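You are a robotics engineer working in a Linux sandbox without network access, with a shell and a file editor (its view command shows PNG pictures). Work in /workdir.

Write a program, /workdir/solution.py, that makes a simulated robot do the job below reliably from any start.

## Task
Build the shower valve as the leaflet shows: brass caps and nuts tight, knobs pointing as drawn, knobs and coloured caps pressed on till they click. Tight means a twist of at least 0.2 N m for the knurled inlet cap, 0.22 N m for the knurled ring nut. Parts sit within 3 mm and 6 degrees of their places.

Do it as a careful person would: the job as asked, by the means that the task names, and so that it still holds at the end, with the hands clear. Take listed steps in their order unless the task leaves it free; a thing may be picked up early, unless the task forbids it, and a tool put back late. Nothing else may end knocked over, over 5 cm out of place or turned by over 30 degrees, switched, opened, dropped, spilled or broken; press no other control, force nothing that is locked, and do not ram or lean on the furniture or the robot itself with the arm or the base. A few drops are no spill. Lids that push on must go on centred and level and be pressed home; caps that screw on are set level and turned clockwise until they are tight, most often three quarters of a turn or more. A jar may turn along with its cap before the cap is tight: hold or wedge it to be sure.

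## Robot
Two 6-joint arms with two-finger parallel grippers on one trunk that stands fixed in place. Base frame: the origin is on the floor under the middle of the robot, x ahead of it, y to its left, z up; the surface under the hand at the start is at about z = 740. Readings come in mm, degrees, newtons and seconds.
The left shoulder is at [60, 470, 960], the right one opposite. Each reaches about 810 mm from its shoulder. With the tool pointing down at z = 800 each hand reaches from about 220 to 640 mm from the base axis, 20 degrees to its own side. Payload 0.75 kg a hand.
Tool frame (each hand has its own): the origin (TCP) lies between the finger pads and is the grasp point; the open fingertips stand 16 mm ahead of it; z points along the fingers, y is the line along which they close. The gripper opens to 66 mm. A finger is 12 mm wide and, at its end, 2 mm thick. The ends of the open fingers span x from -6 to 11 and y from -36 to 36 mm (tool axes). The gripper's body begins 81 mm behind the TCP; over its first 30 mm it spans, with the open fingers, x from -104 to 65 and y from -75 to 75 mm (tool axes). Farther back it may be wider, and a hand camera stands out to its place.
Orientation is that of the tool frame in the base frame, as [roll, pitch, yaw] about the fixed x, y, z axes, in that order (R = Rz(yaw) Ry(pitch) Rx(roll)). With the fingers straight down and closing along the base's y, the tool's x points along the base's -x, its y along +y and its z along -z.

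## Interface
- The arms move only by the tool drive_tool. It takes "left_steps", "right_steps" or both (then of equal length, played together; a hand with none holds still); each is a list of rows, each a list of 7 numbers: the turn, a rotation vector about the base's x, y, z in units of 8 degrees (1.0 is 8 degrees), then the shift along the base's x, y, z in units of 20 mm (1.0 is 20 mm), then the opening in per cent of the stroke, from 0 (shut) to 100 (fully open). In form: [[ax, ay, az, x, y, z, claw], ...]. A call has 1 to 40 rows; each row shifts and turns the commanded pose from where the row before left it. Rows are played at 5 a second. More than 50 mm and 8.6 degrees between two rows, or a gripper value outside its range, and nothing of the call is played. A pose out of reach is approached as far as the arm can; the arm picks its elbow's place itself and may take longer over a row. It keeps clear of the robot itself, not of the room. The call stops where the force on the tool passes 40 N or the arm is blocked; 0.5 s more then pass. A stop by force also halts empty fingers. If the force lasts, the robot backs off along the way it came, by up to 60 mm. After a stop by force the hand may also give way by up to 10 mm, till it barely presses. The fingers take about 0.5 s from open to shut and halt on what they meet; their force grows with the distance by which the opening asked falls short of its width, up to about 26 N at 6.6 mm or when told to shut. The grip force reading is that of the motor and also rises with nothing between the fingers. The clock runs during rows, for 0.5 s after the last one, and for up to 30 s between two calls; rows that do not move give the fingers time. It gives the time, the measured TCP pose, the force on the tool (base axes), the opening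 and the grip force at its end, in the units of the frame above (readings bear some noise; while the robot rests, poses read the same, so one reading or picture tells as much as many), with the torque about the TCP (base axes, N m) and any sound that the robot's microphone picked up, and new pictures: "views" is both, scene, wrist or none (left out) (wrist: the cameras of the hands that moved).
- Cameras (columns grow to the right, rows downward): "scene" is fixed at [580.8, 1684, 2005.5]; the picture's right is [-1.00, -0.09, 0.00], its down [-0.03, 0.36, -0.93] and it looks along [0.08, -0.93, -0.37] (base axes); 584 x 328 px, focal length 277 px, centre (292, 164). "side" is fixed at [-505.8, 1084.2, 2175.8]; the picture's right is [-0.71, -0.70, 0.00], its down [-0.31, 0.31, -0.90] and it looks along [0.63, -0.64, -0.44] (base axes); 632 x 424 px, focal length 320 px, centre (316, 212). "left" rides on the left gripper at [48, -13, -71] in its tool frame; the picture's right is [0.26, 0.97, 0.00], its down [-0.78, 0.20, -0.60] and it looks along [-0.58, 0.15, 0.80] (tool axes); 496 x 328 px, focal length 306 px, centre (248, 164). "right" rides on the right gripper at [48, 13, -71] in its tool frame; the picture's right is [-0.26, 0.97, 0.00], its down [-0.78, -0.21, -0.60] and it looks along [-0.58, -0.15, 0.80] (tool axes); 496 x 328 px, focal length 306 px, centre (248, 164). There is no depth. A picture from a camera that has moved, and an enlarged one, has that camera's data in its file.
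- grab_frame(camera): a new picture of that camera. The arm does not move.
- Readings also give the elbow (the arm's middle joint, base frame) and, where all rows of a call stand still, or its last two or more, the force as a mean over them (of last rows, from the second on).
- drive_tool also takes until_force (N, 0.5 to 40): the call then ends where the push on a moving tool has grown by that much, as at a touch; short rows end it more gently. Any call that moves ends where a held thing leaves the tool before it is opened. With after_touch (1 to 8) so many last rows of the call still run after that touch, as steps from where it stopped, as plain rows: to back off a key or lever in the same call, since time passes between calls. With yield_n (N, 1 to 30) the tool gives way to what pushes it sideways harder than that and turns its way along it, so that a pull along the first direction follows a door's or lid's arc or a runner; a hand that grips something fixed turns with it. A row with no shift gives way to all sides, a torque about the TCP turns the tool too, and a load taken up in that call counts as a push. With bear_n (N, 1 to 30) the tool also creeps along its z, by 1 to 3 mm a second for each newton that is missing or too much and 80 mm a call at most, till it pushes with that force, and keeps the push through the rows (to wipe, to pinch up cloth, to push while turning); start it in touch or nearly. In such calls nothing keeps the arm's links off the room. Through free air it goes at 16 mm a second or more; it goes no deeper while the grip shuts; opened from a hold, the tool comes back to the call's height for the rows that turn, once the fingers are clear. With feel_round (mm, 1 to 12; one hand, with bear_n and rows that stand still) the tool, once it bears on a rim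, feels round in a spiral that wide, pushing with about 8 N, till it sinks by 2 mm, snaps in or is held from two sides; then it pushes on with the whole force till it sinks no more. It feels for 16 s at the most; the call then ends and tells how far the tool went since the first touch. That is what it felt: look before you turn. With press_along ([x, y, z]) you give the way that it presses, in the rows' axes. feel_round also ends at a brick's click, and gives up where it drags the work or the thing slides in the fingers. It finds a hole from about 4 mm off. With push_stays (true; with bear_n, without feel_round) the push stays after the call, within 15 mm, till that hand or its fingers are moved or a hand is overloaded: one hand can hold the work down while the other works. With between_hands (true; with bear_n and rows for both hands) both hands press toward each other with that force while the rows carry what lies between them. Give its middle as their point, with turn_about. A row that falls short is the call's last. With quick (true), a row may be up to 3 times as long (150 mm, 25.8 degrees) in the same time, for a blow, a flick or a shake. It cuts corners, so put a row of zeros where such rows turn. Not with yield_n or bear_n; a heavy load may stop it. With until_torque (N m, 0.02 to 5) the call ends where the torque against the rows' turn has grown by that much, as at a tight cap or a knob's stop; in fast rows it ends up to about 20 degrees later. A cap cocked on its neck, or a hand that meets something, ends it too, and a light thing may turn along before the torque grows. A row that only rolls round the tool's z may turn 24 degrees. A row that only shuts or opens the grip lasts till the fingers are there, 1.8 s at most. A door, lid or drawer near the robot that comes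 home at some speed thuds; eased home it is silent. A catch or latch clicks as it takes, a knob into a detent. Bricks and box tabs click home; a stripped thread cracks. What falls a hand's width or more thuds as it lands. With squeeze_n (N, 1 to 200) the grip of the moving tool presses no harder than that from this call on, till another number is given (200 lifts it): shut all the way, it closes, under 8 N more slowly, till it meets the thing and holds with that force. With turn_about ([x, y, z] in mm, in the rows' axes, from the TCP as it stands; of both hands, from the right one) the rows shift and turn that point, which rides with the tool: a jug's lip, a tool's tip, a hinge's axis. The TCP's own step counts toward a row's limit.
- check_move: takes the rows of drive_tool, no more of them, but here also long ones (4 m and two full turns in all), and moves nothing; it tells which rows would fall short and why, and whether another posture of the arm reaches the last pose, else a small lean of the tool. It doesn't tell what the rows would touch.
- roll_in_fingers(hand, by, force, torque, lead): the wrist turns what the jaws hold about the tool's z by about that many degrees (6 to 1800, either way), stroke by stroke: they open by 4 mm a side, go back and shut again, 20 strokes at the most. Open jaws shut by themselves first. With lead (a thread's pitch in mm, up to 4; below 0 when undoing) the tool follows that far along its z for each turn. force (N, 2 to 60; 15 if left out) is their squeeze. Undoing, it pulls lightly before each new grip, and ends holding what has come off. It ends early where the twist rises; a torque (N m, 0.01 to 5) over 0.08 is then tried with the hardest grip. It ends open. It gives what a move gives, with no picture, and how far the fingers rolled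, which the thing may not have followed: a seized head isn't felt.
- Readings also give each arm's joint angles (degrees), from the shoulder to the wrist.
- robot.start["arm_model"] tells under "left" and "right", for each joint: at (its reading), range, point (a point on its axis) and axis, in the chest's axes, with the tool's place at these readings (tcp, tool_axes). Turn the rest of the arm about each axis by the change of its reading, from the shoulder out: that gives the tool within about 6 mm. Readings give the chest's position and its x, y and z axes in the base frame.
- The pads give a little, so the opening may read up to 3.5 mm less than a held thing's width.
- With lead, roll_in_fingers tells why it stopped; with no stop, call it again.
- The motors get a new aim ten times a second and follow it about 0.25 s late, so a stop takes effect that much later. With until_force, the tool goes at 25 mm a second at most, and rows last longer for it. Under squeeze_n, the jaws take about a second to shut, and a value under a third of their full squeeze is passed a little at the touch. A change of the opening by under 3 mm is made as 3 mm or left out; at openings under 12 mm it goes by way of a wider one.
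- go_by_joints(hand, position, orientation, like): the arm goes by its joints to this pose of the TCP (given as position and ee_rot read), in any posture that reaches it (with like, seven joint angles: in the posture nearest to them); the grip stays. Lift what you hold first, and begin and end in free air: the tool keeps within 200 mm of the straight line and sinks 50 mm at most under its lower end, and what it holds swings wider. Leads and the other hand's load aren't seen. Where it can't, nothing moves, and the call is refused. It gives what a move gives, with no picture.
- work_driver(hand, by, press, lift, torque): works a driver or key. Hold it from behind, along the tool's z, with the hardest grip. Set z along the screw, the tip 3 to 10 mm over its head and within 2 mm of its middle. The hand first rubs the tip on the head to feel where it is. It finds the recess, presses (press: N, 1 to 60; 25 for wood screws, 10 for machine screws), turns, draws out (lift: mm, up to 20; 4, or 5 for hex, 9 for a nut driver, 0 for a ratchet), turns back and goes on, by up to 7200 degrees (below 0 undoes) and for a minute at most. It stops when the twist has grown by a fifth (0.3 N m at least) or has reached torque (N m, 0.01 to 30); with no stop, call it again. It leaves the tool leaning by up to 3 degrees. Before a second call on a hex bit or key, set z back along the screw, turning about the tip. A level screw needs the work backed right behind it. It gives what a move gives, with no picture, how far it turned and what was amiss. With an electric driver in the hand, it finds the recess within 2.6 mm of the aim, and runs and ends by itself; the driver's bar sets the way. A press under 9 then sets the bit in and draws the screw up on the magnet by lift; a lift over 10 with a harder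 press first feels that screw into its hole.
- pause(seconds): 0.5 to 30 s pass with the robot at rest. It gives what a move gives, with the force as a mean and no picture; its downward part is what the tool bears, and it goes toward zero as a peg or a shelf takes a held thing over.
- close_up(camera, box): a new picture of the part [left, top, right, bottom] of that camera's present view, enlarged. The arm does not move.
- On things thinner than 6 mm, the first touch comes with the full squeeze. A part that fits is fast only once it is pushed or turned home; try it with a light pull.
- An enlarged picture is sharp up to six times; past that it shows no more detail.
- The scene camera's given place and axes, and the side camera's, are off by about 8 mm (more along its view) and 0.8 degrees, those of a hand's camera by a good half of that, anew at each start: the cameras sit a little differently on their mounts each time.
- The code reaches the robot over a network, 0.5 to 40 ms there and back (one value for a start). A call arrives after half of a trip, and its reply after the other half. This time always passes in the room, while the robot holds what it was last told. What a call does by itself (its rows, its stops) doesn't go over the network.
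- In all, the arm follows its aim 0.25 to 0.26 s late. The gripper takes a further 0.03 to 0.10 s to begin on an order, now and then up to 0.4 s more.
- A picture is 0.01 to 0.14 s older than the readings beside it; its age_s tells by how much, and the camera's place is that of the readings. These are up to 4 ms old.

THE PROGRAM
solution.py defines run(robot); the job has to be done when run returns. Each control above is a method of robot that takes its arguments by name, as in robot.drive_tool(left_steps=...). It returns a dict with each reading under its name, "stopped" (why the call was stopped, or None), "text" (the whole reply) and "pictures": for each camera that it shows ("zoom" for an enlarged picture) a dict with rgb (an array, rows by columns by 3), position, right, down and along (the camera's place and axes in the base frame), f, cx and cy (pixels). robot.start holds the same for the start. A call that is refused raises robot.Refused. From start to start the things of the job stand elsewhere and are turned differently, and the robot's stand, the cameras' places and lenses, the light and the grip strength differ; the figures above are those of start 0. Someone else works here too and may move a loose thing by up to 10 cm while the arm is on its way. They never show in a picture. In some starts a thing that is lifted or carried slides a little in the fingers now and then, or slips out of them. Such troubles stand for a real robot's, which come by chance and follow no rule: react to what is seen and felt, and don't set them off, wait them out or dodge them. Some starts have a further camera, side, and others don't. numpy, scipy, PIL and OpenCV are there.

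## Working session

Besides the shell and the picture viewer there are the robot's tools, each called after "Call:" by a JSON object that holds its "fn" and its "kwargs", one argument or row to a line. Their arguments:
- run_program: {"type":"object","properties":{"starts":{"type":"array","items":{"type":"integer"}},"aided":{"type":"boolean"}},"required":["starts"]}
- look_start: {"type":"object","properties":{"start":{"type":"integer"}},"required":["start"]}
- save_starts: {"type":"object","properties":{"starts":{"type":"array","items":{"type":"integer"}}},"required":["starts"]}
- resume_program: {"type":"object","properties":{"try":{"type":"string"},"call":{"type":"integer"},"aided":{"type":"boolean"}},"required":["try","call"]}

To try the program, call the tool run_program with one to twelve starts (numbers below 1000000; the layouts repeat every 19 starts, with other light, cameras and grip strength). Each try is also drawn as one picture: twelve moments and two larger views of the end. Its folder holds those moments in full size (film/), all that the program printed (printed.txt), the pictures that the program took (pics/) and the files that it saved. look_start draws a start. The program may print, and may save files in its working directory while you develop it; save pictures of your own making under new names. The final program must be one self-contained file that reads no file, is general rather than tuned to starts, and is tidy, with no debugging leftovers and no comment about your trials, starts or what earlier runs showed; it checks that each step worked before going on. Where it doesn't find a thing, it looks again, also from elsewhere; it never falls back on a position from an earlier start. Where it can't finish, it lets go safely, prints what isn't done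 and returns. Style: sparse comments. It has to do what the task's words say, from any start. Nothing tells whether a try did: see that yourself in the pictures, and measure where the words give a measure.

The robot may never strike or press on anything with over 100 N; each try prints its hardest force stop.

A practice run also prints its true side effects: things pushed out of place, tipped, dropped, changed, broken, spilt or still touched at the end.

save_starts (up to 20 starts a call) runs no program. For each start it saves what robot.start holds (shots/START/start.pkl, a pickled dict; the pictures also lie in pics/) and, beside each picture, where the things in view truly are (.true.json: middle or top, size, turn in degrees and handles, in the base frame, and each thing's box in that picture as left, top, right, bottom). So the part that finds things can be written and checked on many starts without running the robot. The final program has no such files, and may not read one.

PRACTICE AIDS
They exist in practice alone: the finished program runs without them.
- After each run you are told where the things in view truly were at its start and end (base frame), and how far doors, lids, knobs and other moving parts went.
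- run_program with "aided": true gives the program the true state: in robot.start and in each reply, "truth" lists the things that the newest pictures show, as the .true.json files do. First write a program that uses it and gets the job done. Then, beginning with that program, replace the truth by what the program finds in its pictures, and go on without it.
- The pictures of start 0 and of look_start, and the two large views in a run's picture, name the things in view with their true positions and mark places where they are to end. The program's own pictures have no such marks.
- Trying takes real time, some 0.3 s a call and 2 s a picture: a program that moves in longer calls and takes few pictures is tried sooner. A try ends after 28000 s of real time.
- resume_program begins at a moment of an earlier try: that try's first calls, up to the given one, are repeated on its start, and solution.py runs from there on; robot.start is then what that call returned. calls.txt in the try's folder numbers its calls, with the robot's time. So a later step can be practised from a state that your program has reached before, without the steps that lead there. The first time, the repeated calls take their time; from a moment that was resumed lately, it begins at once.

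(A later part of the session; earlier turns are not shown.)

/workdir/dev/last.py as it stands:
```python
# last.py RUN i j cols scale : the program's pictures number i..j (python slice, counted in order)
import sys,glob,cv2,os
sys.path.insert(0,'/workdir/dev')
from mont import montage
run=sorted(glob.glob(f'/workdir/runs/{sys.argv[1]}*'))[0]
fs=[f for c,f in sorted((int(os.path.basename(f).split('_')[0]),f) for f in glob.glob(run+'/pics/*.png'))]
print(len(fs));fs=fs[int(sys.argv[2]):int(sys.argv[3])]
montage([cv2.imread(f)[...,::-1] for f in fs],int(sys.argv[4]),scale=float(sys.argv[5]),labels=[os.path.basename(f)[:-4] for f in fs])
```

```bash
cd /workdir/dev; export OPENBLAS_NUM_THREADS=1; python last.py 072_start224 104 128 6 0.45; sed -n 880,925p ../runs/072_start224/calls.txt | tr '\n' ';' | cut -c1-1500
```

```text
454
880 1143.0 s drive_tool;881 1144.6 s drive_tool;882 1144.6 s close_up;883 1144.7 s close_up;884 1150.6 s drive_tool;885 1150.6 s close_up;886 1153.8 s drive_tool;887 1153.8 s close_up;888 1157.5 s drive_tool;889 1157.6 s close_up;890 1159.2 s drive_tool;891 1160.0 s drive_tool;892 1160.8 s drive_tool;893 1162.2 s drive_tool;894 1163.7 s drive_tool;895 1165.2 s drive_tool;896 1166.5 s drive_tool;897 1168.7 s drive_tool;898 1169.5 s drive_tool;899 1170.4 s drive_tool;900 1172.7 s drive_tool;901 1176.3 s drive_tool;902 1176.3 s grab_frame;903 1178.0 s drive_tool;904 1178.0 s grab_frame;905 1178.1 s close_up;906 1178.1 s close_up;907 1181.3 s drive_tool;908 1181.4 s close_up;909 1184.5 s drive_tool;910 1184.5 s close_up;911 1187.8 s drive_tool;912 1187.9 s grab_frame;913 1189.8 s drive_tool;914 1189.9 s grab_frame;915 1192.6 s drive_tool;916 1192.7 s grab_frame;917 1195.8 s drive_tool;918 1195.8 s grab_frame;919 1199.1 s drive_tool;920 1199.1 s grab_frame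;921 1203.0 s drive_tool;922 1203.0 s grab_frame;923 1204.6 s drive_tool;924 1204.6 s grab_frame;925 1206.8 s drive_tool;
```

View /tmp/m.png

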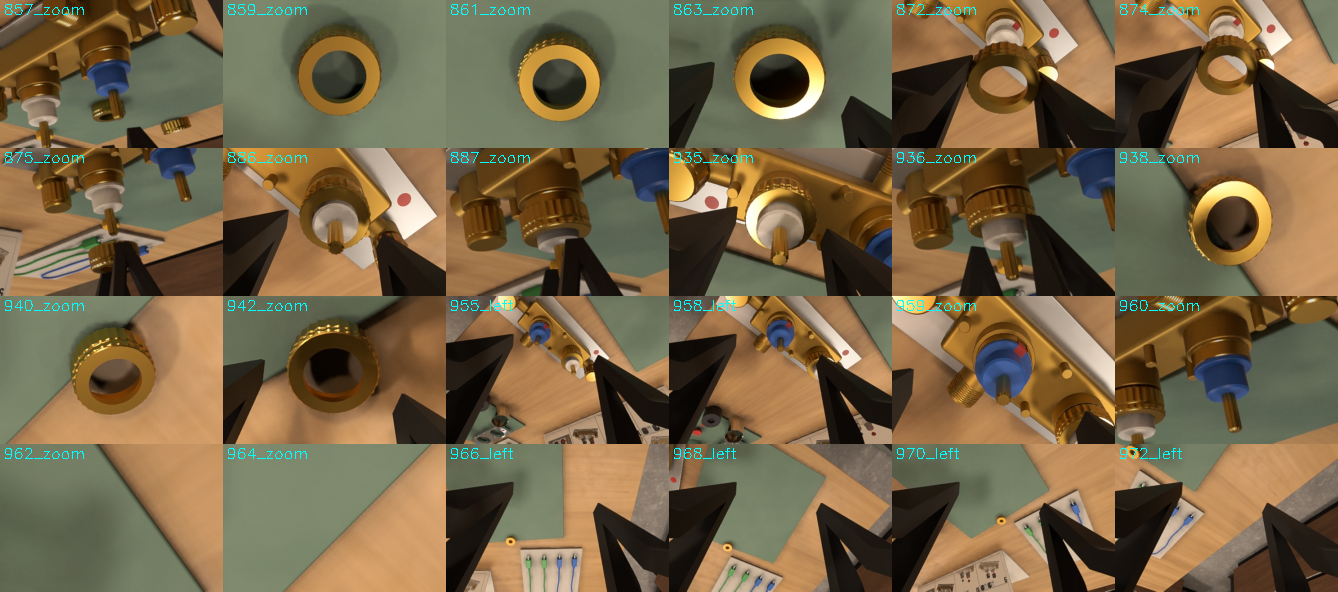

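```bash
cd /workdir/dev; export OPENBLAS_NUM_THREADS=1; python last.py 072_start224 117 135 4 0.7
```

```text
454
```

View /tmp/m.png

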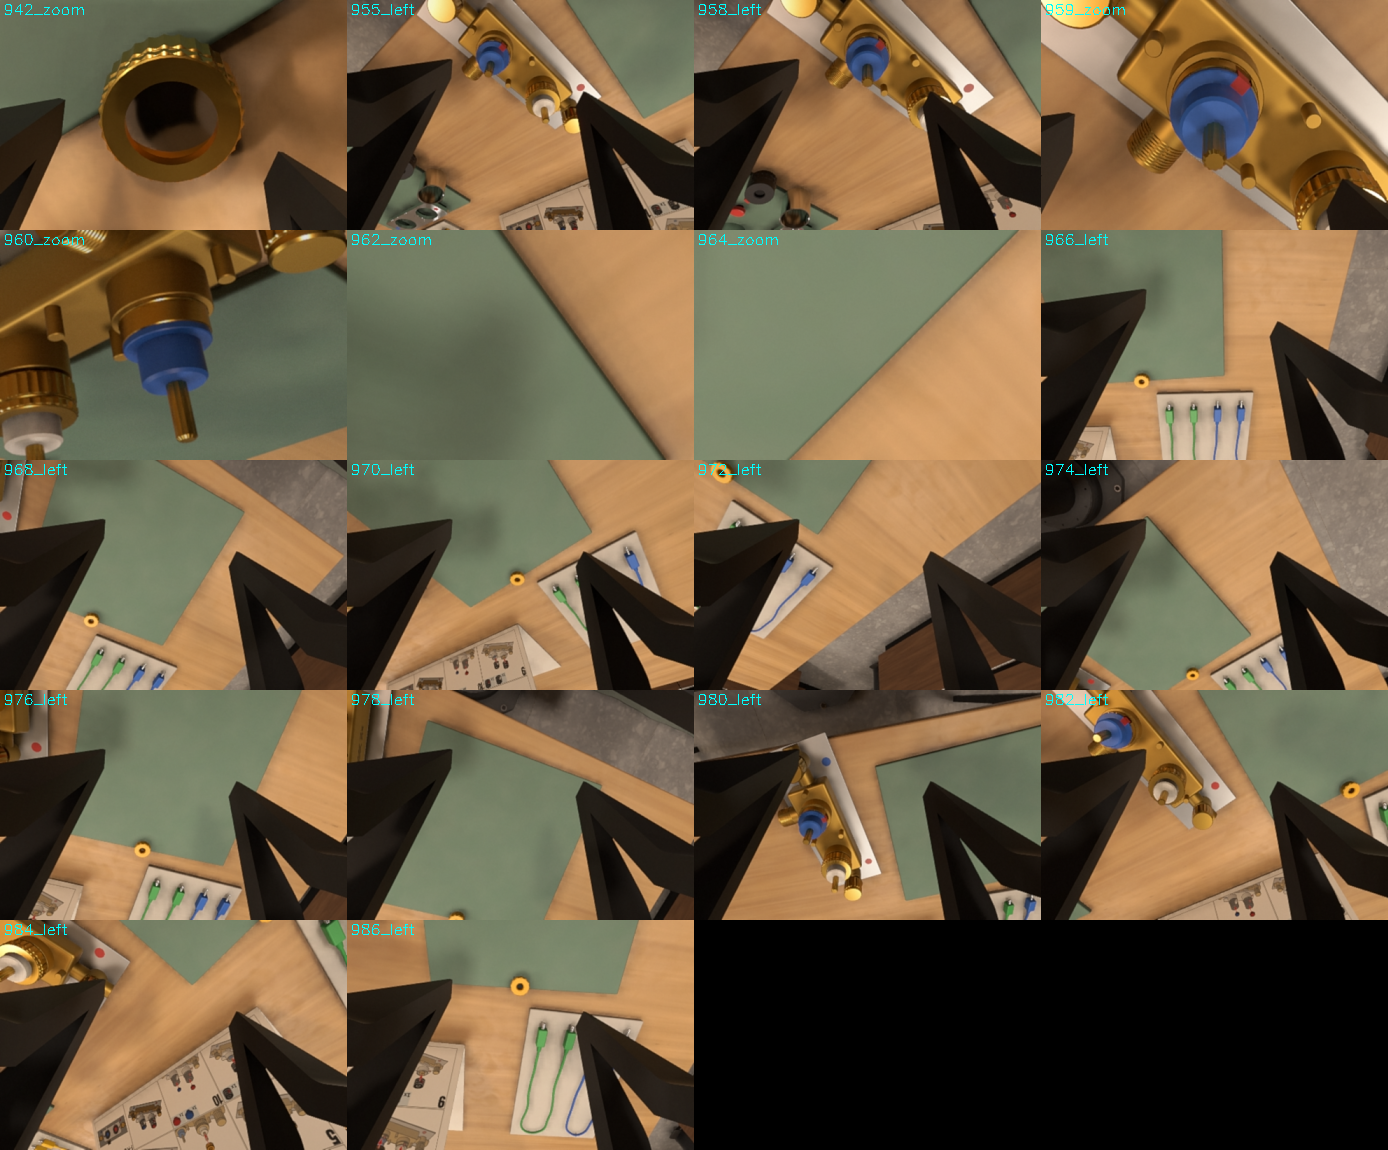

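```bash
cd /workdir; cat > /tmp/probe224.py <<'E'
import numpy as np


def tell(r):
    print({k: r[k] for k in ("t", "left_position", "left_ee_rot", "left_gripper_width", "left_finger_force", "stopped") if k in r})
    for t in r.get("truth", []) or []:
        if "nut" in str(t).lower():
            print("   ", str(t)[:300])


def run(robot):
    tell(robot.start)
    tell(robot.grab_frame(camera="left"))
    robot.close_up(camera="left", box=[150, 90, 390, 250])
    tell(robot.grab_frame(camera="right"))
    for i in range(3):
        r = robot.drive_tool(left_steps=[[0, 0, 0, 0, -1.0, 0.3 * (i == 0), 0]] * 3, views="wrist")
        tell(r)
        robot.close_up(camera="left", box=[150, 90, 390, 250])
E
cp /tmp/probe224.py solution.py
```

```text
(no output)
```

Call:
{"fn": "resume_program", "kwargs": {
  "try": "072_start224",
  "call": 896,
  "aided": true
}}

```text
start 224: the simulator could not run this start; take another
```

```bash
cd /workdir; cp /tmp/tidy_072.py solution.py; cmp solution.py runs/072_start224/solution.py && echo restored; ls runs | tail -3
```

```text
restored
072_start228
072_start229
073_start224
```

Call:
{"fn": "run_program", "kwargs": {
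  "starts": [230,231,232,233,234,235,236,237]
}}

```text
start 230: the program ran to its end; ended at 1547 s after 1122 calls; force stops 0; side effects: none; picture: runs/074_start230/film.png
truly, at the start (base frame, mm): shower valve body middle [487.0, 45.0, 770.0], turned -58.0 degrees; check valve insert middle [552.0, 452.0, 760.0], turned -146.0 degrees; chrome sleeve middle [433.0, -351.0, 770.0], turned -117.0 degrees; chrome sleeve middle [308.0, -303.0, 770.0], turned -92.0 degrees; thermostat cartridge middle [380.0, 303.0, 780.0], turned 103.0 degrees; flow cartridge middle [492.0, 472.0, 780.0], turned -24.0 degrees; stop ring middle [425.0, 503.0, 753.0], turned 146.0 degrees; cover plate middle [504.0, -234.0, 760.0], turned -87.0 degrees; knurled inlet cap middle [445.0, 334.0, 760.0], turned 80.0 degrees; knurled inlet cap middle [578.0, 358.0, 754.0], turned -98.0 degrees; knurled ring nut middle [311.0, 263.0, 756.0], turned 83.0 degrees; knurled ring nut middle [371.0, 365.0, 756.0], turned -46.0 degrees; temperature knob middle [296.0, -185.0, 764.0], turned -169.0 degrees; lever knob middle [382.0, -233.0, 764.0], turned -74.0 degrees; index cap middle [364.0, -139.0, 755.0], turned -67.0 degrees; index cap middle [396.0, -297.0, 755.0], turned -158.0 degrees
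truly, at the end (base frame, mm): shower valve body middle [356.0, -38.0, 770.0], turned -172.0 degrees; chrome sleeve middle [393.0, -28.0, 797.0], turned -82.0 degrees; check valve insert middle [456.0, -18.0, 778.0], turned 48.0 degrees; chrome sleeve middle [318.0, -39.0, 797.0], turned -72.0 degrees; thermostat cartridge middle [393.0, -27.0, 807.0], turned -172.0 degrees; flow cartridge middle [318.0, -38.0, 807.0], turned -172.0 degrees; cover plate middle [355.0, -33.0, 792.0], turned -172.0 degrees; knurled inlet cap middle [456.0, -18.0, 782.0], turned -25.0 degrees; knurled inlet cap middle [255.0, -48.0, 782.0], turned -120.0 degrees; temperature knob middle [393.0, -25.0, 837.0], turned -172.0 degrees; lever knob middle [316.0, -28.0, 837.0], turned -172.0 degrees; index cap middle [393.0, -27.0, 853.0], turned -23.0 degrees; index cap middle [318.0, -38.0, 853.0], turned -131.0 degrees; valve parts board middle [420.0, 382.0, 744.0], turned -91.0 degrees; valve trim board middle [414.0, -238.0, 748.0], turned -87.0 degrees; green plug middle [624.0, 449.0, 754.0], turned -90.0 degrees
The shower valve is built.

start 231: the program ran to its end; ended at 1648 s after 1209 calls; force stops 0; side effects: none; picture: runs/074_start231/film.png
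truly, at the start (base frame, mm): shower valve body middle [480.0, 37.0, 770.0], turned -82.0 degrees; check valve insert middle [593.0, 301.0, 760.0], turned 95.0 degrees; chrome sleeve middle [415.0, -397.0, 770.0], turned -163.0 degrees; check valve insert middle [476.0, 372.0, 760.0], turned 26.0 degrees; chrome sleeve middle [600.0, -171.0, 767.0], turned 7.0 degrees; thermostat cartridge middle [427.0, 355.0, 780.0], turned -95.0 degrees; flow cartridge middle [533.0, 292.0, 780.0], turned -101.0 degrees; cover plate middle [558.0, -302.0, 760.0], turned -95.0 degrees; knurled inlet cap middle [577.0, 231.0, 760.0], turned -166.0 degrees; knurled inlet cap middle [422.0, 203.0, 760.0], turned 145.0 degrees; knurled ring nut middle [395.0, 295.0, 756.0], turned 27.0 degrees; knurled ring nut middle [495.0, 453.0, 755.0], turned -101.0 degrees; temperature knob middle [476.0, -229.0, 764.0], turned -124.0 degrees; lever knob middle [362.0, -292.0, 764.0], turned -16.0 degrees; index cap middle [360.0, -420.0, 749.0], turned -137.0 degrees; index cap middle [336.0, -174.0, 749.0], turned 107.0 degrees
truly, at the end (base frame, mm): shower valve body middle [416.0, -94.0, 770.0], turned 172.0 degrees; chrome sleeve middle [454.0, -95.0, 797.0], turned -130.0 degrees; chrome sleeve middle [379.0, -85.0, 797.0], turned 20.0 degrees; thermostat cartridge middle [454.0, -95.0, 807.0], turned 174.0 degrees; flow cartridge middle [379.0, -85.0, 807.0], turned 173.0 degrees; stop ring middle [454.0, -94.0, 823.0], turned 81.0 degrees; cover plate middle [417.0, -90.0, 792.0], turned 172.0 degrees; knurled inlet cap middle [518.0, -103.0, 782.0], turned 59.0 degrees; knurled inlet cap middle [316.0, -76.0, 782.0], turned 43.0 degrees; knurled ring nut middle [454.0, -95.0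, 800.0], turned -77.0 degrees; knurled ring nut middle [379.0, -85.0, 800.0], turned 49.0 degrees; temperature knob middle [455.0, -92.0, 837.0], turned 172.0 degrees; lever knob middle [381.0, -74.0, 837.0], turned 173.0 degrees; index cap middle [454.0, -95.0, 853.0], turned 4.0 degrees; index cap middle [379.0, -85.0, 853.0], turned 162.0 degrees; valve parts board middle [480.0, 325.0, 744.0], turned -90.0 degrees
The shower valve is built.

start 232: the program ran to its end; ended at 1677 s after 1309 calls; force stops 0; side effects: none; picture: runs/074_start232/film.png
truly, at the start (base frame, mm): shower valve body middle [480.0, -9.0, 770.0], turned 127.0 degrees; check valve insert middle [453.0, 221.0, 760.0], turned -8.0 degrees; chrome sleeve middle [431.0, -214.0, 770.0], turned -73.0 degrees; check valve insert middle [527.0, 381.0, 760.0], turned 164.0 degrees; chrome sleeve middle [551.0, -200.0, 767.0], turned -49.0 degrees; thermostat cartridge middle [515.0, 325.0, 780.0], turned -12.0 degrees; flow cartridge middle [306.0, 169.0, 780.0], turned -5.0 degrees; stop ring middle [384.0, 225.0, 753.0], turned 120.0 degrees; cover plate middle [520.0, -335.0, 760.0], turned -90.0 degrees; knurled inlet cap middle [313.0, 256.0, 760.0], turned 125.0 degrees; knurled inlet cap middle [558.0, 241.0, 756.0], turned 160.0 degrees; knurled ring nut middle [343.0, 328.0, 756.0], turned -69.0 degrees; knurled ring nut middle [373.0, 399.0, 753.0], turned -79.0 degrees; temperature knob middle [361.0, -274.0, 764.0], turned 83.0 degrees; lever knob middle [310.0, -375.0, 764.0], turned -146.0 degrees; valve parts board middle [410.0, 263.0, 744.0], turned -89.0 degrees
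truly, at the end (base frame, mm): shower valve body middle [371.0, -83.0, 770.0], turned 145.0 degrees; chrome sleeve middle [404.0, -102.0, 797.0], turned -64.0 degrees; chrome sleeve middle [341.0, -58.0, 797.0], turned -39.0 degrees; thermostat cartridge middle [404.0, -101.0, 807.0], turned 146.0 degrees; flow cartridge middle [342.0, -58.0, 807.0], turned 144.0 degrees; stop ring middle [404.0, -101.0, 823.0], turned 82.0 degrees; cover plate middle [372.0, -80.0, 792.0], turned 145.0 degrees; knurled inlet cap middle [457.0, -138.0, 782.0], turned -10.0 degrees; knurled inlet cap middle [290.0, -21.0, 782.0], turned 62.0 degrees; knurled ring nut middle [404.0, -101.0, 800.0], turned -124.0 degrees; knurled ring nut middle [342.0, -58.0, 800.0], turned 133.0 degrees; temperature knob middle [406.0, -99.0, 837.0], turned 146.0 degrees; lever knob middle [348.0, -49.0, 837.0], turned 146.0 degrees; index cap middle [404.0, -101.0, 853.0], turned 76.0 degrees; index cap middle [342.0, -58.0, 853.0], turned 130.0 degrees; valve trim board middle [431.0, -335.0, 748.0], turned -90.0 degrees
The shower valve is built.

start 233: the program ran to its end; ended at 1875 s after 1447 calls; force stops 0; side effects: none; picture: runs/074_start233/film.png
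truly, at the start (base frame, mm): shower valve body middle [413.0, -16.0, 770.0], turned -27.0 degrees; check valve insert middle [273.0, 390.0, 747.0], turned -89.0 degrees; chrome sleeve middle [450.0, -198.0, 768.0], turned -56.0 degrees; chrome sleeve middle [397.0, -306.0, 770.0], turned -176.0 degrees; thermostat cartridge middle [554.0, 380.0, 780.0], turned -88.0 degrees; flow cartridge middle [561.0, 273.0, 780.0], turned 1.0 degrees; stop ring middle [533.0, 152.0, 753.0], turned 127.0 degrees; cover plate middle [507.0, -330.0, 760.0], turned -85.0 degrees; knurled inlet cap middle [383.0, 154.0, 760.0], turned -50.0 degrees; knurled inlet cap middle [273.0, 267.0, 754.0], turned -178.0 degrees; knurled ring nut middle [445.0, 354.0, 756.0], turned -88.0 degrees; knurled ring nut middle [316.0, 179.0, 756.0], turned -85.0 degrees; temperature knob middle [331.0, -265.0, 764.0], turned -85.0 degrees; lever knob middle [329.0, -346.0, 764.0], turned -85.0 degrees; index cap middle [335.0, -470.0, 755.0], turned -20.0 degrees; valve parts board middle [430.0, 275.0, 744.0], turned -90.0 degrees
truly, at the end (base frame, mm): shower valve body middle [368.0, -129.0, 770.0], turned 15.0 degrees; chrome sleeve middle [405.0, -125.0, 797.0], turned -94.0 degrees; chrome sleeve middle [332.0, -144.0, 797.0], turned -165.0 degrees; thermostat cartridge middle [332.0, -143.0, 807.0], turned 16.0 degrees; flow cartridge middle [406.0, -124.0, 807.0], turned 14.0 degrees; stop ring middle [333.0, -143.0, 823.0], turned 90.0 degrees; cover plate middle [368.0, -135.0, 792.0], turned 15.0 degrees; knurled inlet cap middle [270.0, -160.0, 782.0], turned -100.0 degrees; knurled inlet cap middle [467.0, -107.0, 782.0], turned 28.0 degrees; knurled ring nut middle [332.0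, -143.0, 800.0], turned -127.0 degrees; knurled ring nut middle [405.0, -124.0, 800.0], turned -92.0 degrees; temperature knob middle [333.0, -145.0, 837.0], turned 17.0 degrees; lever knob middle [408.0, -134.0, 837.0], turned 14.0 degrees; index cap middle [332.0, -143.0, 853.0], turned 24.0 degrees; index cap middle [406.0, -124.0, 853.0], turned 32.0 degrees; valve trim board middle [418.0, -338.0, 748.0], turned -85.0 degrees
Trying again: the grip on the flow cartridge failed
Trying again: the grip on the flow cartridge failed
The shower valve is built.

start 234: the program ran to its end; ended at 1706 s after 1247 calls; force stops 0; side effects: none; picture: runs/074_start234/film.png
truly, at the start (base frame, mm): shower valve body middle [493.0, 66.0, 770.0], turned -119.0 degrees; check valve insert middle [349.0, 367.0, 760.0], turned 77.0 degrees; chrome sleeve middle [465.0, -122.0, 770.0], turned -162.0 degrees; chrome sleeve middle [432.0, -245.0, 770.0], turned -89.0 degrees; thermostat cartridge middle [554.0, 375.0, 780.0], turned 93.0 degrees; flow cartridge middle [468.0, 201.0, 755.0], turned -18.0 degrees; stop ring middle [449.0, 383.0, 753.0], turned -145.0 degrees; cover plate middle [522.0, -244.0, 760.0], turned -89.0 degrees; knurled inlet cap middle [398.0, 321.0, 760.0], turned -112.0 degrees; knurled inlet cap middle [574.0, 511.0, 758.0], turned -25.0 degrees; knurled ring nut middle [384.0, 498.0, 756.0], turned 137.0 degrees; knurled ring nut middle [560.0, 258.0, 753.0], turned -173.0 degrees; temperature knob middle [546.0, -125.0, 764.0], turned -12.0 degrees; lever knob middle [343.0, -246.0, 764.0], turned -89.0 degrees; index cap middle [291.0, -366.0, 747.0], turned 161.0 degrees; index cap middle [439.0, -345.0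, 755.0], turned 72.0 degrees
truly, at the end (base frame, mm): shower valve body middle [395.0, -52.0, 770.0], turned 178.0 degrees; chrome sleeve middle [357.0, -47.0, 797.0], turned -180.0 degrees; chrome sleeve middle [433.0, -49.0, 797.0], turned -70.0 degrees; thermostat cartridge middle [433.0, -49.0, 807.0], turned 178.0 degrees; flow cartridge middle [357.0, -47.0, 807.0], turned 178.0 degrees; stop ring middle [433.0, -49.0, 823.0], turned 145.0 degrees; cover plate middle [394.0, -49.0, 792.0], turned 179.0 degrees; knurled inlet cap middle [498.0, -51.0, 782.0], turned 133.0 degrees; knurled inlet cap middle [294.0, -45.0, 782.0], turned 163.0 degrees; knurled ring nut middle [434.0, -49.0, 800.0], turned 33.0 degrees; knurled ring nut middle [358.0, -47.0, 800.0], turned 145.0 degrees; temperature knob middle [433.0, -46.0, 837.0], turned 178.0 degrees; lever knob middle [358.0, -37.0, 837.0], turned 179.0 degrees; index cap middle [433.0, -49.0, 853.0], turned 118.0 degrees; index cap middle [357.0, -47.0, 853.0], turned 119.0 degrees; valve parts board middle [430.0, 383.0, 744.0], turned -88.0 degrees
The shower valve is built.

start 235: the program ran to its end; ended at 1455 s after 1207 calls; force stops 2, the hardest at 40 N; side effects: none; picture: runs/074_start235/film.png
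truly, at the start (base frame, mm): shower valve body middle [437.0, -52.0, 770.0], turned -36.0 degrees; check valve insert middle [392.0, 267.0, 760.0], turned -4.0 degrees; chrome sleeve middle [434.0, -464.0, 770.0], turned 6.0 degrees; check valve insert middle [268.0, 184.0, 747.0], turned 93.0 degrees; chrome sleeve middle [416.0, -319.0, 770.0], turned 50.0 degrees; thermostat cartridge middle [470.0, 385.0, 780.0], turned 137.0 degrees; flow cartridge middle [415.0, 155.0, 780.0], turned 77.0 degrees; stop ring middle [554.0, 305.0, 753.0], turned -32.0 degrees; cover plate middle [517.0, -364.0, 760.0], turned -90.0 degrees; knurled inlet cap middle [360.0, 127.0, 754.0], turned 10.0 degrees; knurled inlet cap middle [484.0, 268.0, 760.0], turned 12.0 degrees; knurled ring nut middle [335.0, 352.0, 756.0], turned 44.0 degrees; knurled ring nut middle [311.0, 283.0, 756.0], turned 36.0 degrees; temperature knob middle [295.0, -258.0, 764.0], turned -169.0 degrees; lever knob middle [338.0, -364.0, 764.0], turned -90.0 degrees; index cap middle [375.0, -419.0, 755.0], turned 83.0 degrees
truly, at the end (base frame, mm): shower valve body middle [342.0, 1.0, 770.0], turned 64.0 degrees; chrome sleeve middle [434.0, -464.0, 770.0], turned 6.0 degrees; chrome sleeve middle [416.0, -319.0, 770.0], turned 50.0 degrees; thermostat cartridge middle [329.0, -36.0, 808.0], turned 68.0 degrees; flow cartridge middle [415.0, 155.0, 780.0], turned 77.0 degrees; stop ring middle [554.0, 305.0, 753.0], turned -32.0 degrees; cover plate middle [517.0, -364.0, 760.0], turned -90.0 degrees; knurled inlet cap middle [390.0, 91.0, 782.0], turned -15.0 degrees; knurled inlet cap middle [302.0, -93.0, 782.0], turned -41.0 degrees; knurled ring nut middle [335.0, 352.0, 756.0], turned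 44.0 degrees; knurled ring nut middle [311.0, 283.0, 756.0], turned 36.0 degrees; temperature knob middle [295.0, -258.0, 764.0], turned -169.0 degrees; lever knob middle [338.0, -364.0, 764.0], turned -90.0 degrees; index cap middle [375.0, -419.0, 755.0], turned 83.0 degrees; index cap middle [399.0, -259.0, 755.0], turned 139.0 degrees; valve trim board middle [427.0, -364.0, 748.0], turned -90.0 degrees
Trying again: the thermostat cartridge is not home
Trying again: the thermostat cartridge is not home
Trying again: the thermostat cartridge is not home
Trying again: the thermostat cartridge is not home
Trying again: the thermostat cartridge is not home
Trying again: the thermostat cartridge is not home
Trying again: the thermostat cartridge is not home
Trying again: the thermostat cartridge is not home
Stopped: the thermostat cartridge is not home
Not done: thermostat cartridge, flow cartridge, ring nut, ring nut, stop ring, sleeve, sleeve, cover plate, temperature knob, lever knob, red cap, blue cap

start 236: the program ran to its end; ended at 1769 s after 1374 calls; force stops 0; side effects: none; picture: runs/074_start236/film.png
truly, at the start (base frame, mm): shower valve body middle [494.0, 55.0, 770.0], turned 169.0 degrees; check valve insert middle [558.0, 175.0, 747.0], turned 1.0 degrees; chrome sleeve middle [472.0, -179.0, 770.0], turned 21.0 degrees; check valve insert middle [457.0, 313.0, 760.0], turned 97.0 degrees; chrome sleeve middle [472.0, -292.0, 770.0], turned -111.0 degrees; thermostat cartridge middle [473.0, 397.0, 780.0], turned 22.0 degrees; flow cartridge middle [537.0, 513.0, 758.0], turned -5.0 degrees; stop ring middle [614.0, 328.0, 753.0], turned -174.0 degrees; cover plate middle [562.0, -244.0, 760.0], turned -90.0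 degrees; knurled inlet cap middle [635.0, 226.0, 754.0], turned 88.0 degrees; knurled inlet cap middle [407.0, 297.0, 760.0], turned 152.0 degrees; knurled ring nut middle [462.0, 202.0, 756.0], turned 177.0 degrees; knurled ring nut middle [533.0, 305.0, 756.0], turned -99.0 degrees; temperature knob middle [533.0, -367.0, 764.0], turned -42.0 degrees; lever knob middle [378.0, -248.0, 764.0], turned -179.0 degrees; index cap middle [340.0, -338.0, 755.0], turned -134.0 degrees
truly, at the end (base frame, mm): shower valve body middle [428.0, -44.0, 770.0], turned -177.0 degrees; chrome sleeve middle [465.0, -39.0, 797.0], turned 28.0 degrees; check valve insert middle [530.0, -35.0, 778.0], turned 27.0 degrees; chrome sleeve middle [389.0, -42.0, 797.0], turned -89.0 degrees; thermostat cartridge middle [466.0, -38.0, 807.0], turned -178.0 degrees; flow cartridge middle [390.0, -41.0, 807.0], turned -176.0 degrees; cover plate middle [428.0, -40.0, 792.0], turned -177.0 degrees; knurled inlet cap middle [326.0, -45.0, 782.0], turned -14.0 degrees; knurled inlet cap middle [530.0, -35.0, 782.0], turned 28.0 degrees; knurled ring nut middle [390.0, -42.0, 800.0], turned 131.0 degrees; knurled ring nut middle [466.0, -38.0, 800.0], turned 155.0 degrees; temperature knob middle [466.0, -36.0, 837.0], turned -179.0 degrees; lever knob middle [389.0, -31.0, 837.0], turned -177.0 degrees; index cap middle [466.0, -38.0, 853.0], turned -44.0 degrees; index cap middle [390.0, -41.0, 853.0], turned -87.0 degrees; valve parts board middle [479.0, 327.0, 744.0], turned -91.0 degrees
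Trying again: the inlet cap is no longer where it was
The shower valve is built.

start 237: the program ran to its end; ended at 1755 s after 1251 calls; force stops 0; side effects: none; picture: runs/074_start237/film.png
truly, at the start (base frame, mm): shower valve body middle [397.0, 93.0, 770.0], turned -57.0 degrees; check valve insert middle [355.0, 399.0, 760.0], turned 147.0 degrees; chrome sleeve middle [393.0, -156.0, 770.0], turned -160.0 degrees; check valve insert middle [492.0, 402.0, 760.0], turned 56.0 degrees; chrome sleeve middle [390.0, -252.0, 770.0], turned -65.0 degrees; thermostat cartridge middle [408.0, 552.0, 780.0], turned 63.0 degrees; flow cartridge middle [402.0, 422.0, 780.0], turned 28.0 degrees; stop ring middle [473.0, 540.0, 753.0], turned -69.0 degrees; cover plate middle [470.0, -185.0, 760.0], turned -90.0 degrees; knurled inlet cap middle [471.0, 455.0, 760.0], turned 150.0 degrees; knurled inlet cap middle [359.0, 327.0, 760.0], turned -135.0 degrees; knurled ring nut middle [295.0, 539.0, 756.0], turned -141.0 degrees; knurled ring nut middle [289.0, 472.0, 756.0], turned -92.0 degrees; temperature knob middle [300.0, -105.0, 764.0], turned -90.0 degrees; lever knob middle [268.0, -184.0, 764.0], turned -45.0 degrees; index cap middle [368.0, -84.0, 755.0], turned -138.0 degrees
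truly, at the end (base frame, mm): shower valve body middle [339.0, 14.0, 770.0], turned 3.0 degrees; chrome sleeve middle [377.0, 11.0, 797.0], turned -146.0 degrees; chrome sleeve middle [301.0, 6.0, 797.0], turned -33.0 degrees; thermostat cartridge middle [302.0, 7.0, 807.0], turned 2.0 degrees; flow cartridge middle [378.0, 11.0, 807.0], turned 2.0 degrees; stop ring middle [302.0, 8.0, 823.0], turned -70.0 degrees; cover plate middle [339.0, 7.0, 792.0], turned 3.0 degrees; knurled inlet cap middle [441.0, 15.0, 782.0], turned 104.0 degrees; knurled inlet cap middle [238.0, 3.0, 782.0], turned -94.0 degrees; knurled ring nut middle [301.0, 7.0, 800.0], turned -157.0 degrees; knurled ring nut middle [377.0, 11.0, 800.0], turned -129.0 degrees; temperature knob middle [302.0, 5.0, 837.0], turned 3.0 degrees; lever knob middle [378.0, 0.0, 837.0], turned 4.0 degrees; index cap middle [302.0, 7.0, 853.0], turned -131.0 degrees; index cap middle [378.0, 11.0, 853.0], turned 157.0 degrees; valve parts board middle [371.0, 442.0, 744.0], turned -92.0 degrees
Trying again: the check valve is no longer where it was
Trying again: a part slipped out of the fingers
Trying again: the inlet cap is not between the fingers
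Trying again: the inlet cap is not between the fingers
Trying again: the inlet cap is not between the fingers
Trying again: the inlet cap is not between the fingers
Trying again: the inlet cap is not between the fingers
Trying again: the inlet cap is not between the fingers
Trying again: the inlet cap is not between the fingers
The shower valve is built.
```

```bash
cd /workdir; cmp solution.py /tmp/tidy_072.py && echo same; cd dev; python - <<'E'
import glob,os
for run in ('074_start235','074_start237'):
    fs=sorted((int(os.path.basename(f).split('_')[0]),os.path.basename(f)) for f in glob.glob(f'/workdir/runs/{run}/pics/*.png'))
    print(run,' '.join(f'{i}:{f[:-4]}' for i,(c,f) in enumerate(fs) if 36<i<140))
E
```

```text
same
074_start235 37:107_zoom 38:109_zoom 39:111_zoom 40:120_zoom 41:122_zoom 42:123_zoom 43:134_zoom 44:135_zoom 45:152_zoom 46:153_zoom 47:156_zoom 48:158_zoom 49:160_zoom 50:170_zoom 51:178_zoom 52:180_zoom 53:183_zoom 54:189_zoom 55:198_zoom 56:200_zoom 57:203_zoom 58:213_zoom 59:215_zoom 60:216_zoom 61:227_zoom 62:228_zoom 63:245_zoom 64:246_zoom 65:248_zoom 66:251_zoom 67:253_zoom 68:262_zoom 69:265_zoom 70:266_zoom 71:276_zoom 72:277_zoom 73:447_zoom 74:448_zoom 75:450_zoom 76:452_zoom 77:455_zoom 78:462_zoom 79:469_zoom 80:471_zoom 81:474_zoom 82:482_zoom 83:484_zoom 84:485_zoom 85:496_zoom 86:497_zoom 87:509_left 88:685_zoom 89:686_zoom 90:688_zoom 91:690_zoom 92:692_zoom 93:694_zoom 94:706_zoom 95:708_zoom 96:709_zoom 97:729_zoom 98:730_zoom 99:747_zoom 100:748_zoom 101:766_zoom 102:767_zoom 103:783_zoom 104:784_zoom 105:789_left 106:791_left 107:792_zoom 108:793_zoom 109:811_zoom 110:812_zoom 111:826_zoom 112:827_zoom 113:846_zoom 114:847_zoom 115:852_left 116:854_left 117:855_zoom 118:856_zoom 119:873_zoom 120:874_zoom 121:889_zoom 122:890_zoom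 123:903_zoom 124:904_zoom 125:909_left 126:911_left 127:912_zoom 128:913_zoom 129:929_zoom 130:930_zoom 131:944_zoom 132:945_zoom 133:962_zoom 134:963_zoom 135:968_left 136:970_left 137:971_zoom 138:972_zoom 139:989_zoom
074_start237 37:098_zoom 38:101_zoom 39:110_zoom 40:112_zoom 41:113_zoom 42:123_zoom 43:124_zoom 44:140_zoom 45:141_zoom 46:143_zoom 47:145_zoom 48:148_zoom 49:153_left 50:156_zoom 51:158_zoom 52:160_left 53:162_left 54:165_left 55:167_left 56:169_left 57:172_zoom 58:174_zoom 59:176_zoom 60:187_zoom 61:195_zoom 62:197_zoom 63:200_zoom 64:208_zoom 65:210_zoom 66:211_zoom 67:222_zoom 68:223_zoom 69:239_zoom 70:240_zoom 71:242_zoom 72:245_zoom 73:247_zoom 74:255_zoom 75:257_zoom 76:258_zoom 77:269_zoom 78:270_zoom 79:402_zoom 80:403_zoom 81:406_zoom 82:408_zoom 83:410_zoom 84:421_left 85:423_left 86:424_zoom 87:425_zoom 88:437_left 89:439_left 90:440_zoom 91:441_zoom 92:453_left 93:455_left 94:456_zoom 95:457_zoom 96:470_left 97:472_left 98:473_zoom 99:474_zoom 100:484_left 101:486_left 102:487_zoom 103:488_zoom 104:500_left 105:502_left 106:503_zoom 107:504_zoom 108:517_left 109:519_left 110:520_zoom 111:521_zoom 112:533_left 113:535_left 114:536_zoom 115:537_zoom 116:539_zoom 117:541_zoom 118:544_zoom 119:550_zoom 120:552_zoom 121:553_zoom 122:562_zoom 123:563_zoom 124:728_zoom 125:729_zoom 126:732_zoom 127:734_zoom 128:736_zoom 129:738_zoom 130:747_zoom 131:749_zoom 132:750_zoom 133:761_zoom 134:762_zoom 135:777_zoom 136:778_zoom 137:780_zoom 138:782_zoom 139:784_zoom
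```

```bash
cd /workdir/dev; export OPENBLAS_NUM_THREADS=1; python last.py 074_start235 90 114 4 0.7; cat src/e_things.py
```

```text
185

# ------------------------------------------------------------------ things

TABLE, BOARD = 740.0, 748.0
INLET, SOCKET = 102.0, 38.0

MAT_SHAPE = Shape(boxes=[((-135, -125, 0), (135, 125, 8), MAT)], lines=frame(135, 125, 7.6), spacing=6)


def body_shape(fitted=()):
    """The valve body (x from red to blue, the dots toward -y) with the steps done so far."""
    tubes, lines = [], frame(124.5, 44.6, 4.7)
    for side, bore, dot in ((-1, 14.7, RED), (1, 11.7, BLUE)):
        tubes += [(side * SOCKET, 0, 50.3, 60, bore, 17.5, BRASS), (side * SOCKET, 0, 34.2, 50.3, bore, 20.1, BRASS),
                  (side * INLET, 0, 25.8, 39.5, 7.3, 10.2, BRASS), (side * INLET, 0, 8, 25.8, 7.3, 13.5, BRASS),
                  (side * 69, 0, 34.2, 47.9, 0, 3.3, BRASS), (0, side * 20, 34.2, 47.9, 0, 3.3, BRASS),
                  (side * 90, -32, 5, 5.2, 0, 5.75, dot)]
    boxes = [((-125, -45, 0), (125, 45, 5), GREY), ((-75, -26, 5), (75, 26, 34.2), BRASS),
             ((-125, -10, 8), (125, 10, 24), BRASS), ((28, 0, 9), (48, 54, 29), BRASS)]
    for kind, at in fitted:
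        shape, d = kind.shape, np.array([at, 0, kind.seat])
        tubes += [(x + at, y, z0 + kind.seat, z1 + kind.seat, *rest) for x, y, z0, z1, *rest in shape.tubes]
        boxes += [(lo + d, hi + d, material) for lo, hi, material in shape.boxes]
        lines += [(a + d, b + d) for a, b in shape.lines]
    return Shape(tubes, boxes, lines, spacing=3)


def hand_shape(width):
    """Boxes round the fingers and the housing, in the tool frame."""
    boxes = [((-104, -75, -140), (65, 75, -81), DARK)]
    for z1, z0 in zip((17, 10, 3, -5, -15, -30, -50), (10, 3, -5, -15, -30, -50, -81)):
        t = (16 - z0) / 40
        for side in (1, -1):
            y0, y1 = sorted(side * (width / 2 + np.array([1 + 4 * t, 3 + 17.1 * t])))
            boxes.append(((-2 - 14.8 * t, y0, z0), (9 + 8.2 * t, y1, z1), DARK))
    return Shape(boxes=boxes, lines=frame(65, 75, -81), spacing=40)


def finger_points(width):
    points = []
    for z in (16, 12, 7, 1, -6, -14, -24, -36, -50, -66):
        t = (16 - z) / 40
        points += [(x, side * (width / 2 + y), z) for x in np.linspace(-1.3 - 14.8 * t, 8.3 + 8.2 * t, 3 + int(2 * t))
                   for y in (4.1 * t, 2.4 + 17.1 * t) for side in (1, -1)]
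    return np.array(points)


HOUSING = np.array([(x, y, -81) for x in np.linspace(-104, 65, 9) for y in np.linspace(-75, 75, 8)]
                   + [(x, y, -69) for x in (35, 62) for y in (-35, 0, 35)])


STAND = Shape([(60, y, 830, 1050, 0, 100, DARK) for y in (470, -470)], [((-200, -640, 600), (178, 640, 832), DARK)],
              spacing=200)
HULL = np.array([(x, side * y, z) for side in (1, -1) for x, y, z in (
    (0, 36, 6), (0, 60, -46), (0, 52, -90), (-86, 30, -108), (52, 15, -88), (0, 40, -200))])


def stand_room(poses):
    """For each tool pose, how far the hand is from the robot's own stand."""
    return STAND.distance(HULL @ poses[:, :3, :3].transpose(0, 2, 1) + poses[:, None, :3, 3]).min(1)


def clearance(points, poses, things):
    """For each pose, the least distance from points that ride with it to these things."""
    P = points @ poses[:, :3, :3].transpose(0, 2, 1) + poses[:, None, :3, 3]
    least = P[..., 2] - TABLE
    for shape, T in things:
        Q = apply(inv(T), P)
        near = ((Q > shape.low - 25) & (Q < shape.high + 25)).all(-1)
        least[near] = np.minimum(least[near], shape.distance(Q[near]))
    return least.min(1)


def lug(half, reach, root, z0, z1, material):
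    """A box that stands out toward -y, and its edges."""
    lines = [((x, -reach, z), (x, -root, z)) for x in (half, -half) for z in (z0, z1)]
    lines += [((x, -reach, z0), (x, -reach, z1)) for x in (half, -half)]
    lines += [((-half, -reach, z), (half, -reach, z)) for z in (z0, z1)]
    return dict(boxes=[((-half, -reach, z0), (half, 1 - root, z1), material)], lines=lines)


class Kind:
    """A sort of part, with z up from its foot.

    grip: the height at which the fingertips hold it, and its width there.
    way: its foot's heights over the table where it meets the body, where it is let go, and at the end.
    press: the height of the face that is pressed home, and the fingers' opening for that."""

    def __init__(self, name, rings, grip, way, press=None, torque=None, bevel=0.3, spacing=1.6, key=None):
        self.name, self.press, self.torque, self.keyed = name, press, torque, key is not None
        (self.tips, self.width), (self.entry, self.start, self.seat) = grip, way
        tubes = [row if len(row) == 7 else (0, 0, *row) for row in rings]
        self.shape, self.loose = (Shape(tubes, bevel=bevel, spacing=spacing, **(key or {})) for _ in range(2))
        self.plain = Shape(tubes, bevel=bevel, spacing=spacing)
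        self.height = self.shape.high[2]
        self.material = self.plain.stands_out = self.loose.stands_out = np.bincount(self.shape.materials).argmax()
        self.heart = self.shape.points[self.shape.materials == self.material, 2].mean() * Z


def cartridge(name, r, material):
    rings = [(0, 4.4, 0, r, material), (4.4, 6.3, 0, r + 0.1, DARK), (6.3, 14.4, 0, r, material),
             (14.4, 16.3, 0, r + 0.1, DARK), (16.3, 25.8, 0, r, material), (25.8, 28.2, 0, 17.1, material),
             (28.2, 42.7, 0, 12.5, material), (42.7, 65, 0, 3.85, BRASS)]
    return Kind(name, rings, (30.5, 25), (60, 36.5, 34.3), (42.7, 15), bevel=0.1, key=lug(3, 16.95, r, 20.5, 28.4, RED))


def knob(name, hole, key):
    rings = [(8, 32, hole, 20.7, SLATE), (8, 22, 0, hole, SLATE), (0, 8, 14.5, 20.7, SLATE)]
    return Kind(name, rings, (9, 41), (92, 82.3, 81.1), (32, 24), bevel=0.35, key=key)


def index_cap(name, r, peg, material):
    rings = [(8.2, 14, 0, r, material), (0, 8.2, 0, peg, material)]
    return Kind(name, rings, (7.5, 2 * r), (113.1, 108.5, 105.4), (14, 0), bevel=0.1, spacing=1.2)


def cover_plate():
    lines = [((-72, y, 8), (72, y, 8)) for y in (29.6, -29.6)] + [((x, -24, 8), (x, 24, 8)) for x in (77.6, -77.6)]
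    for x in (SOCKET, -SOCKET):
        rim = ring(x, 0, 8, 23.7, 32)[:, :3]
        lines += list(zip(rim, np.roll(rim, 1, axis=0)))
    boxes = [((x0, y0, 0), (x1, y1, 7.9), GREY) for x0, x1, y0, y1 in (
        (-78, -62, -24, 24), (-14, 14, -24, 24), (62, 78, -24, 24), (-78, 78, -30, -24), (-78, 78, 24, 30))]
    dots = [(-70, 0, 8, 8.2, 0, 5, RED), (70, 0, 8, 8.2, 0, 5, BLUE)]
    kind = Kind("cover plate", dots, (-5, 60), (79.5, 50, 48.1), spacing=2.5, key=dict(boxes=boxes, lines=lines))
    kind.loose.materials[kind.loose.materials == GREY] = kind.loose.stands_out = CHROME
    return kind


CHECK = Kind("check valve", [(6.1, 24, 0, 7.1, WHITE), (0, 3.9, 0, 7.1, WHITE), (3.9, 6.1, 0, 7.2, DARK),
                             (24, 24.1, 0, 4.5, GREEN)], (10, 14), (39.5, 33, 26.3), (24, 0), spacing=1)
INLET_CAP = Kind("inlet cap", [(0, 19.4, 10.7, 13.7, BRASS), (19.4, 24, 0, 13, BRASS)],
                 (7, 27), (39.5, 35, 30.3), torque=0.2, bevel=0.4)
THERMOSTAT = cartridge("thermostat cartridge", 13.9, WHITE)
FLOW = cartridge("flow cartridge", 10.9, BLUE)
CARTRIDGES = (THERMOSTAT, FLOW)
NUT = Kind("ring nut", [(0, 12.5, 17.5, 19.7, BRASS), (12.5, 16, 12.9, 19.5, BRASS)],
           (3, 40), (64.5, 56, 51.6), torque=0.22, bevel=0.05)
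STOP = Kind("stop ring", [(0, 9, 4.1, 10.9, BRASS), (9, 10, 5.2, 10.8, BRASS)],
            (2, 22), (99.5, 79, 77.8), bevel=0, spacing=1.2)
SLEEVE = Kind("sleeve", [(0, 45, 21.1, 22.7, CHROME)], (18, 45), (67.6, 37, 34.5), bevel=0.05, spacing=2.2)
PLATE = cover_plate()
TEMPERATURE = knob("temperature knob", 7.9, lug(4.4, 25.4, 20.7, 16.2, 28.4, RED))
LEVER = knob("lever knob", 5.9, lug(3.8, 41.9, 20.7, 20.3, 29.5, CHROME))
KNOBS = (TEMPERATURE, LEVER)
RED_CAP = index_cap("red cap", 12.4, 5, RED)
BLUE_CAP = index_cap("blue cap", 10.5, 3.5, BLUE)
CLICKING = (*KNOBS, RED_CAP, BLUE_CAP)

INNER_STEPS = [(CHECK, -INLET), (CHECK, INLET), (INLET_CAP, -INLET), (INLET_CAP, INLET),
               (THERMOSTAT, -SOCKET), (FLOW, SOCKET), (NUT, -SOCKET), (NUT, SOCKET), (STOP, -SOCKET)]
PLATE_STEP = (PLATE, 0.0)
TRIM_STEPS = [(SLEEVE, -SOCKET), (SLEEVE, SOCKET), PLATE_STEP, (TEMPERATURE, -SOCKET), (LEVER, SOCKET),
              (RED_CAP, -SOCKET), (BLUE_CAP, SOCKET)]
STEPS = INNER_STEPS + TRIM_STEPS
BODY_SHAPE = body_shape()


class Part:
    key_hidden = False

    def __init__(self, kind, T, astray=False):
        self.kind, self.T, self.astray = kind, T, astray

    @property
    def shape(self):
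        return self.kind.shape

    def middle(self):
        return apply(self.T, self.shape.middle)

    def tilt(self):
        return angle(self.T[:3, 2], Z)

    def awkwardness(self):
        """Parts that were lost or badly set come first, then the upright ones."""
        return self.tilt() - 4 * self.astray
```

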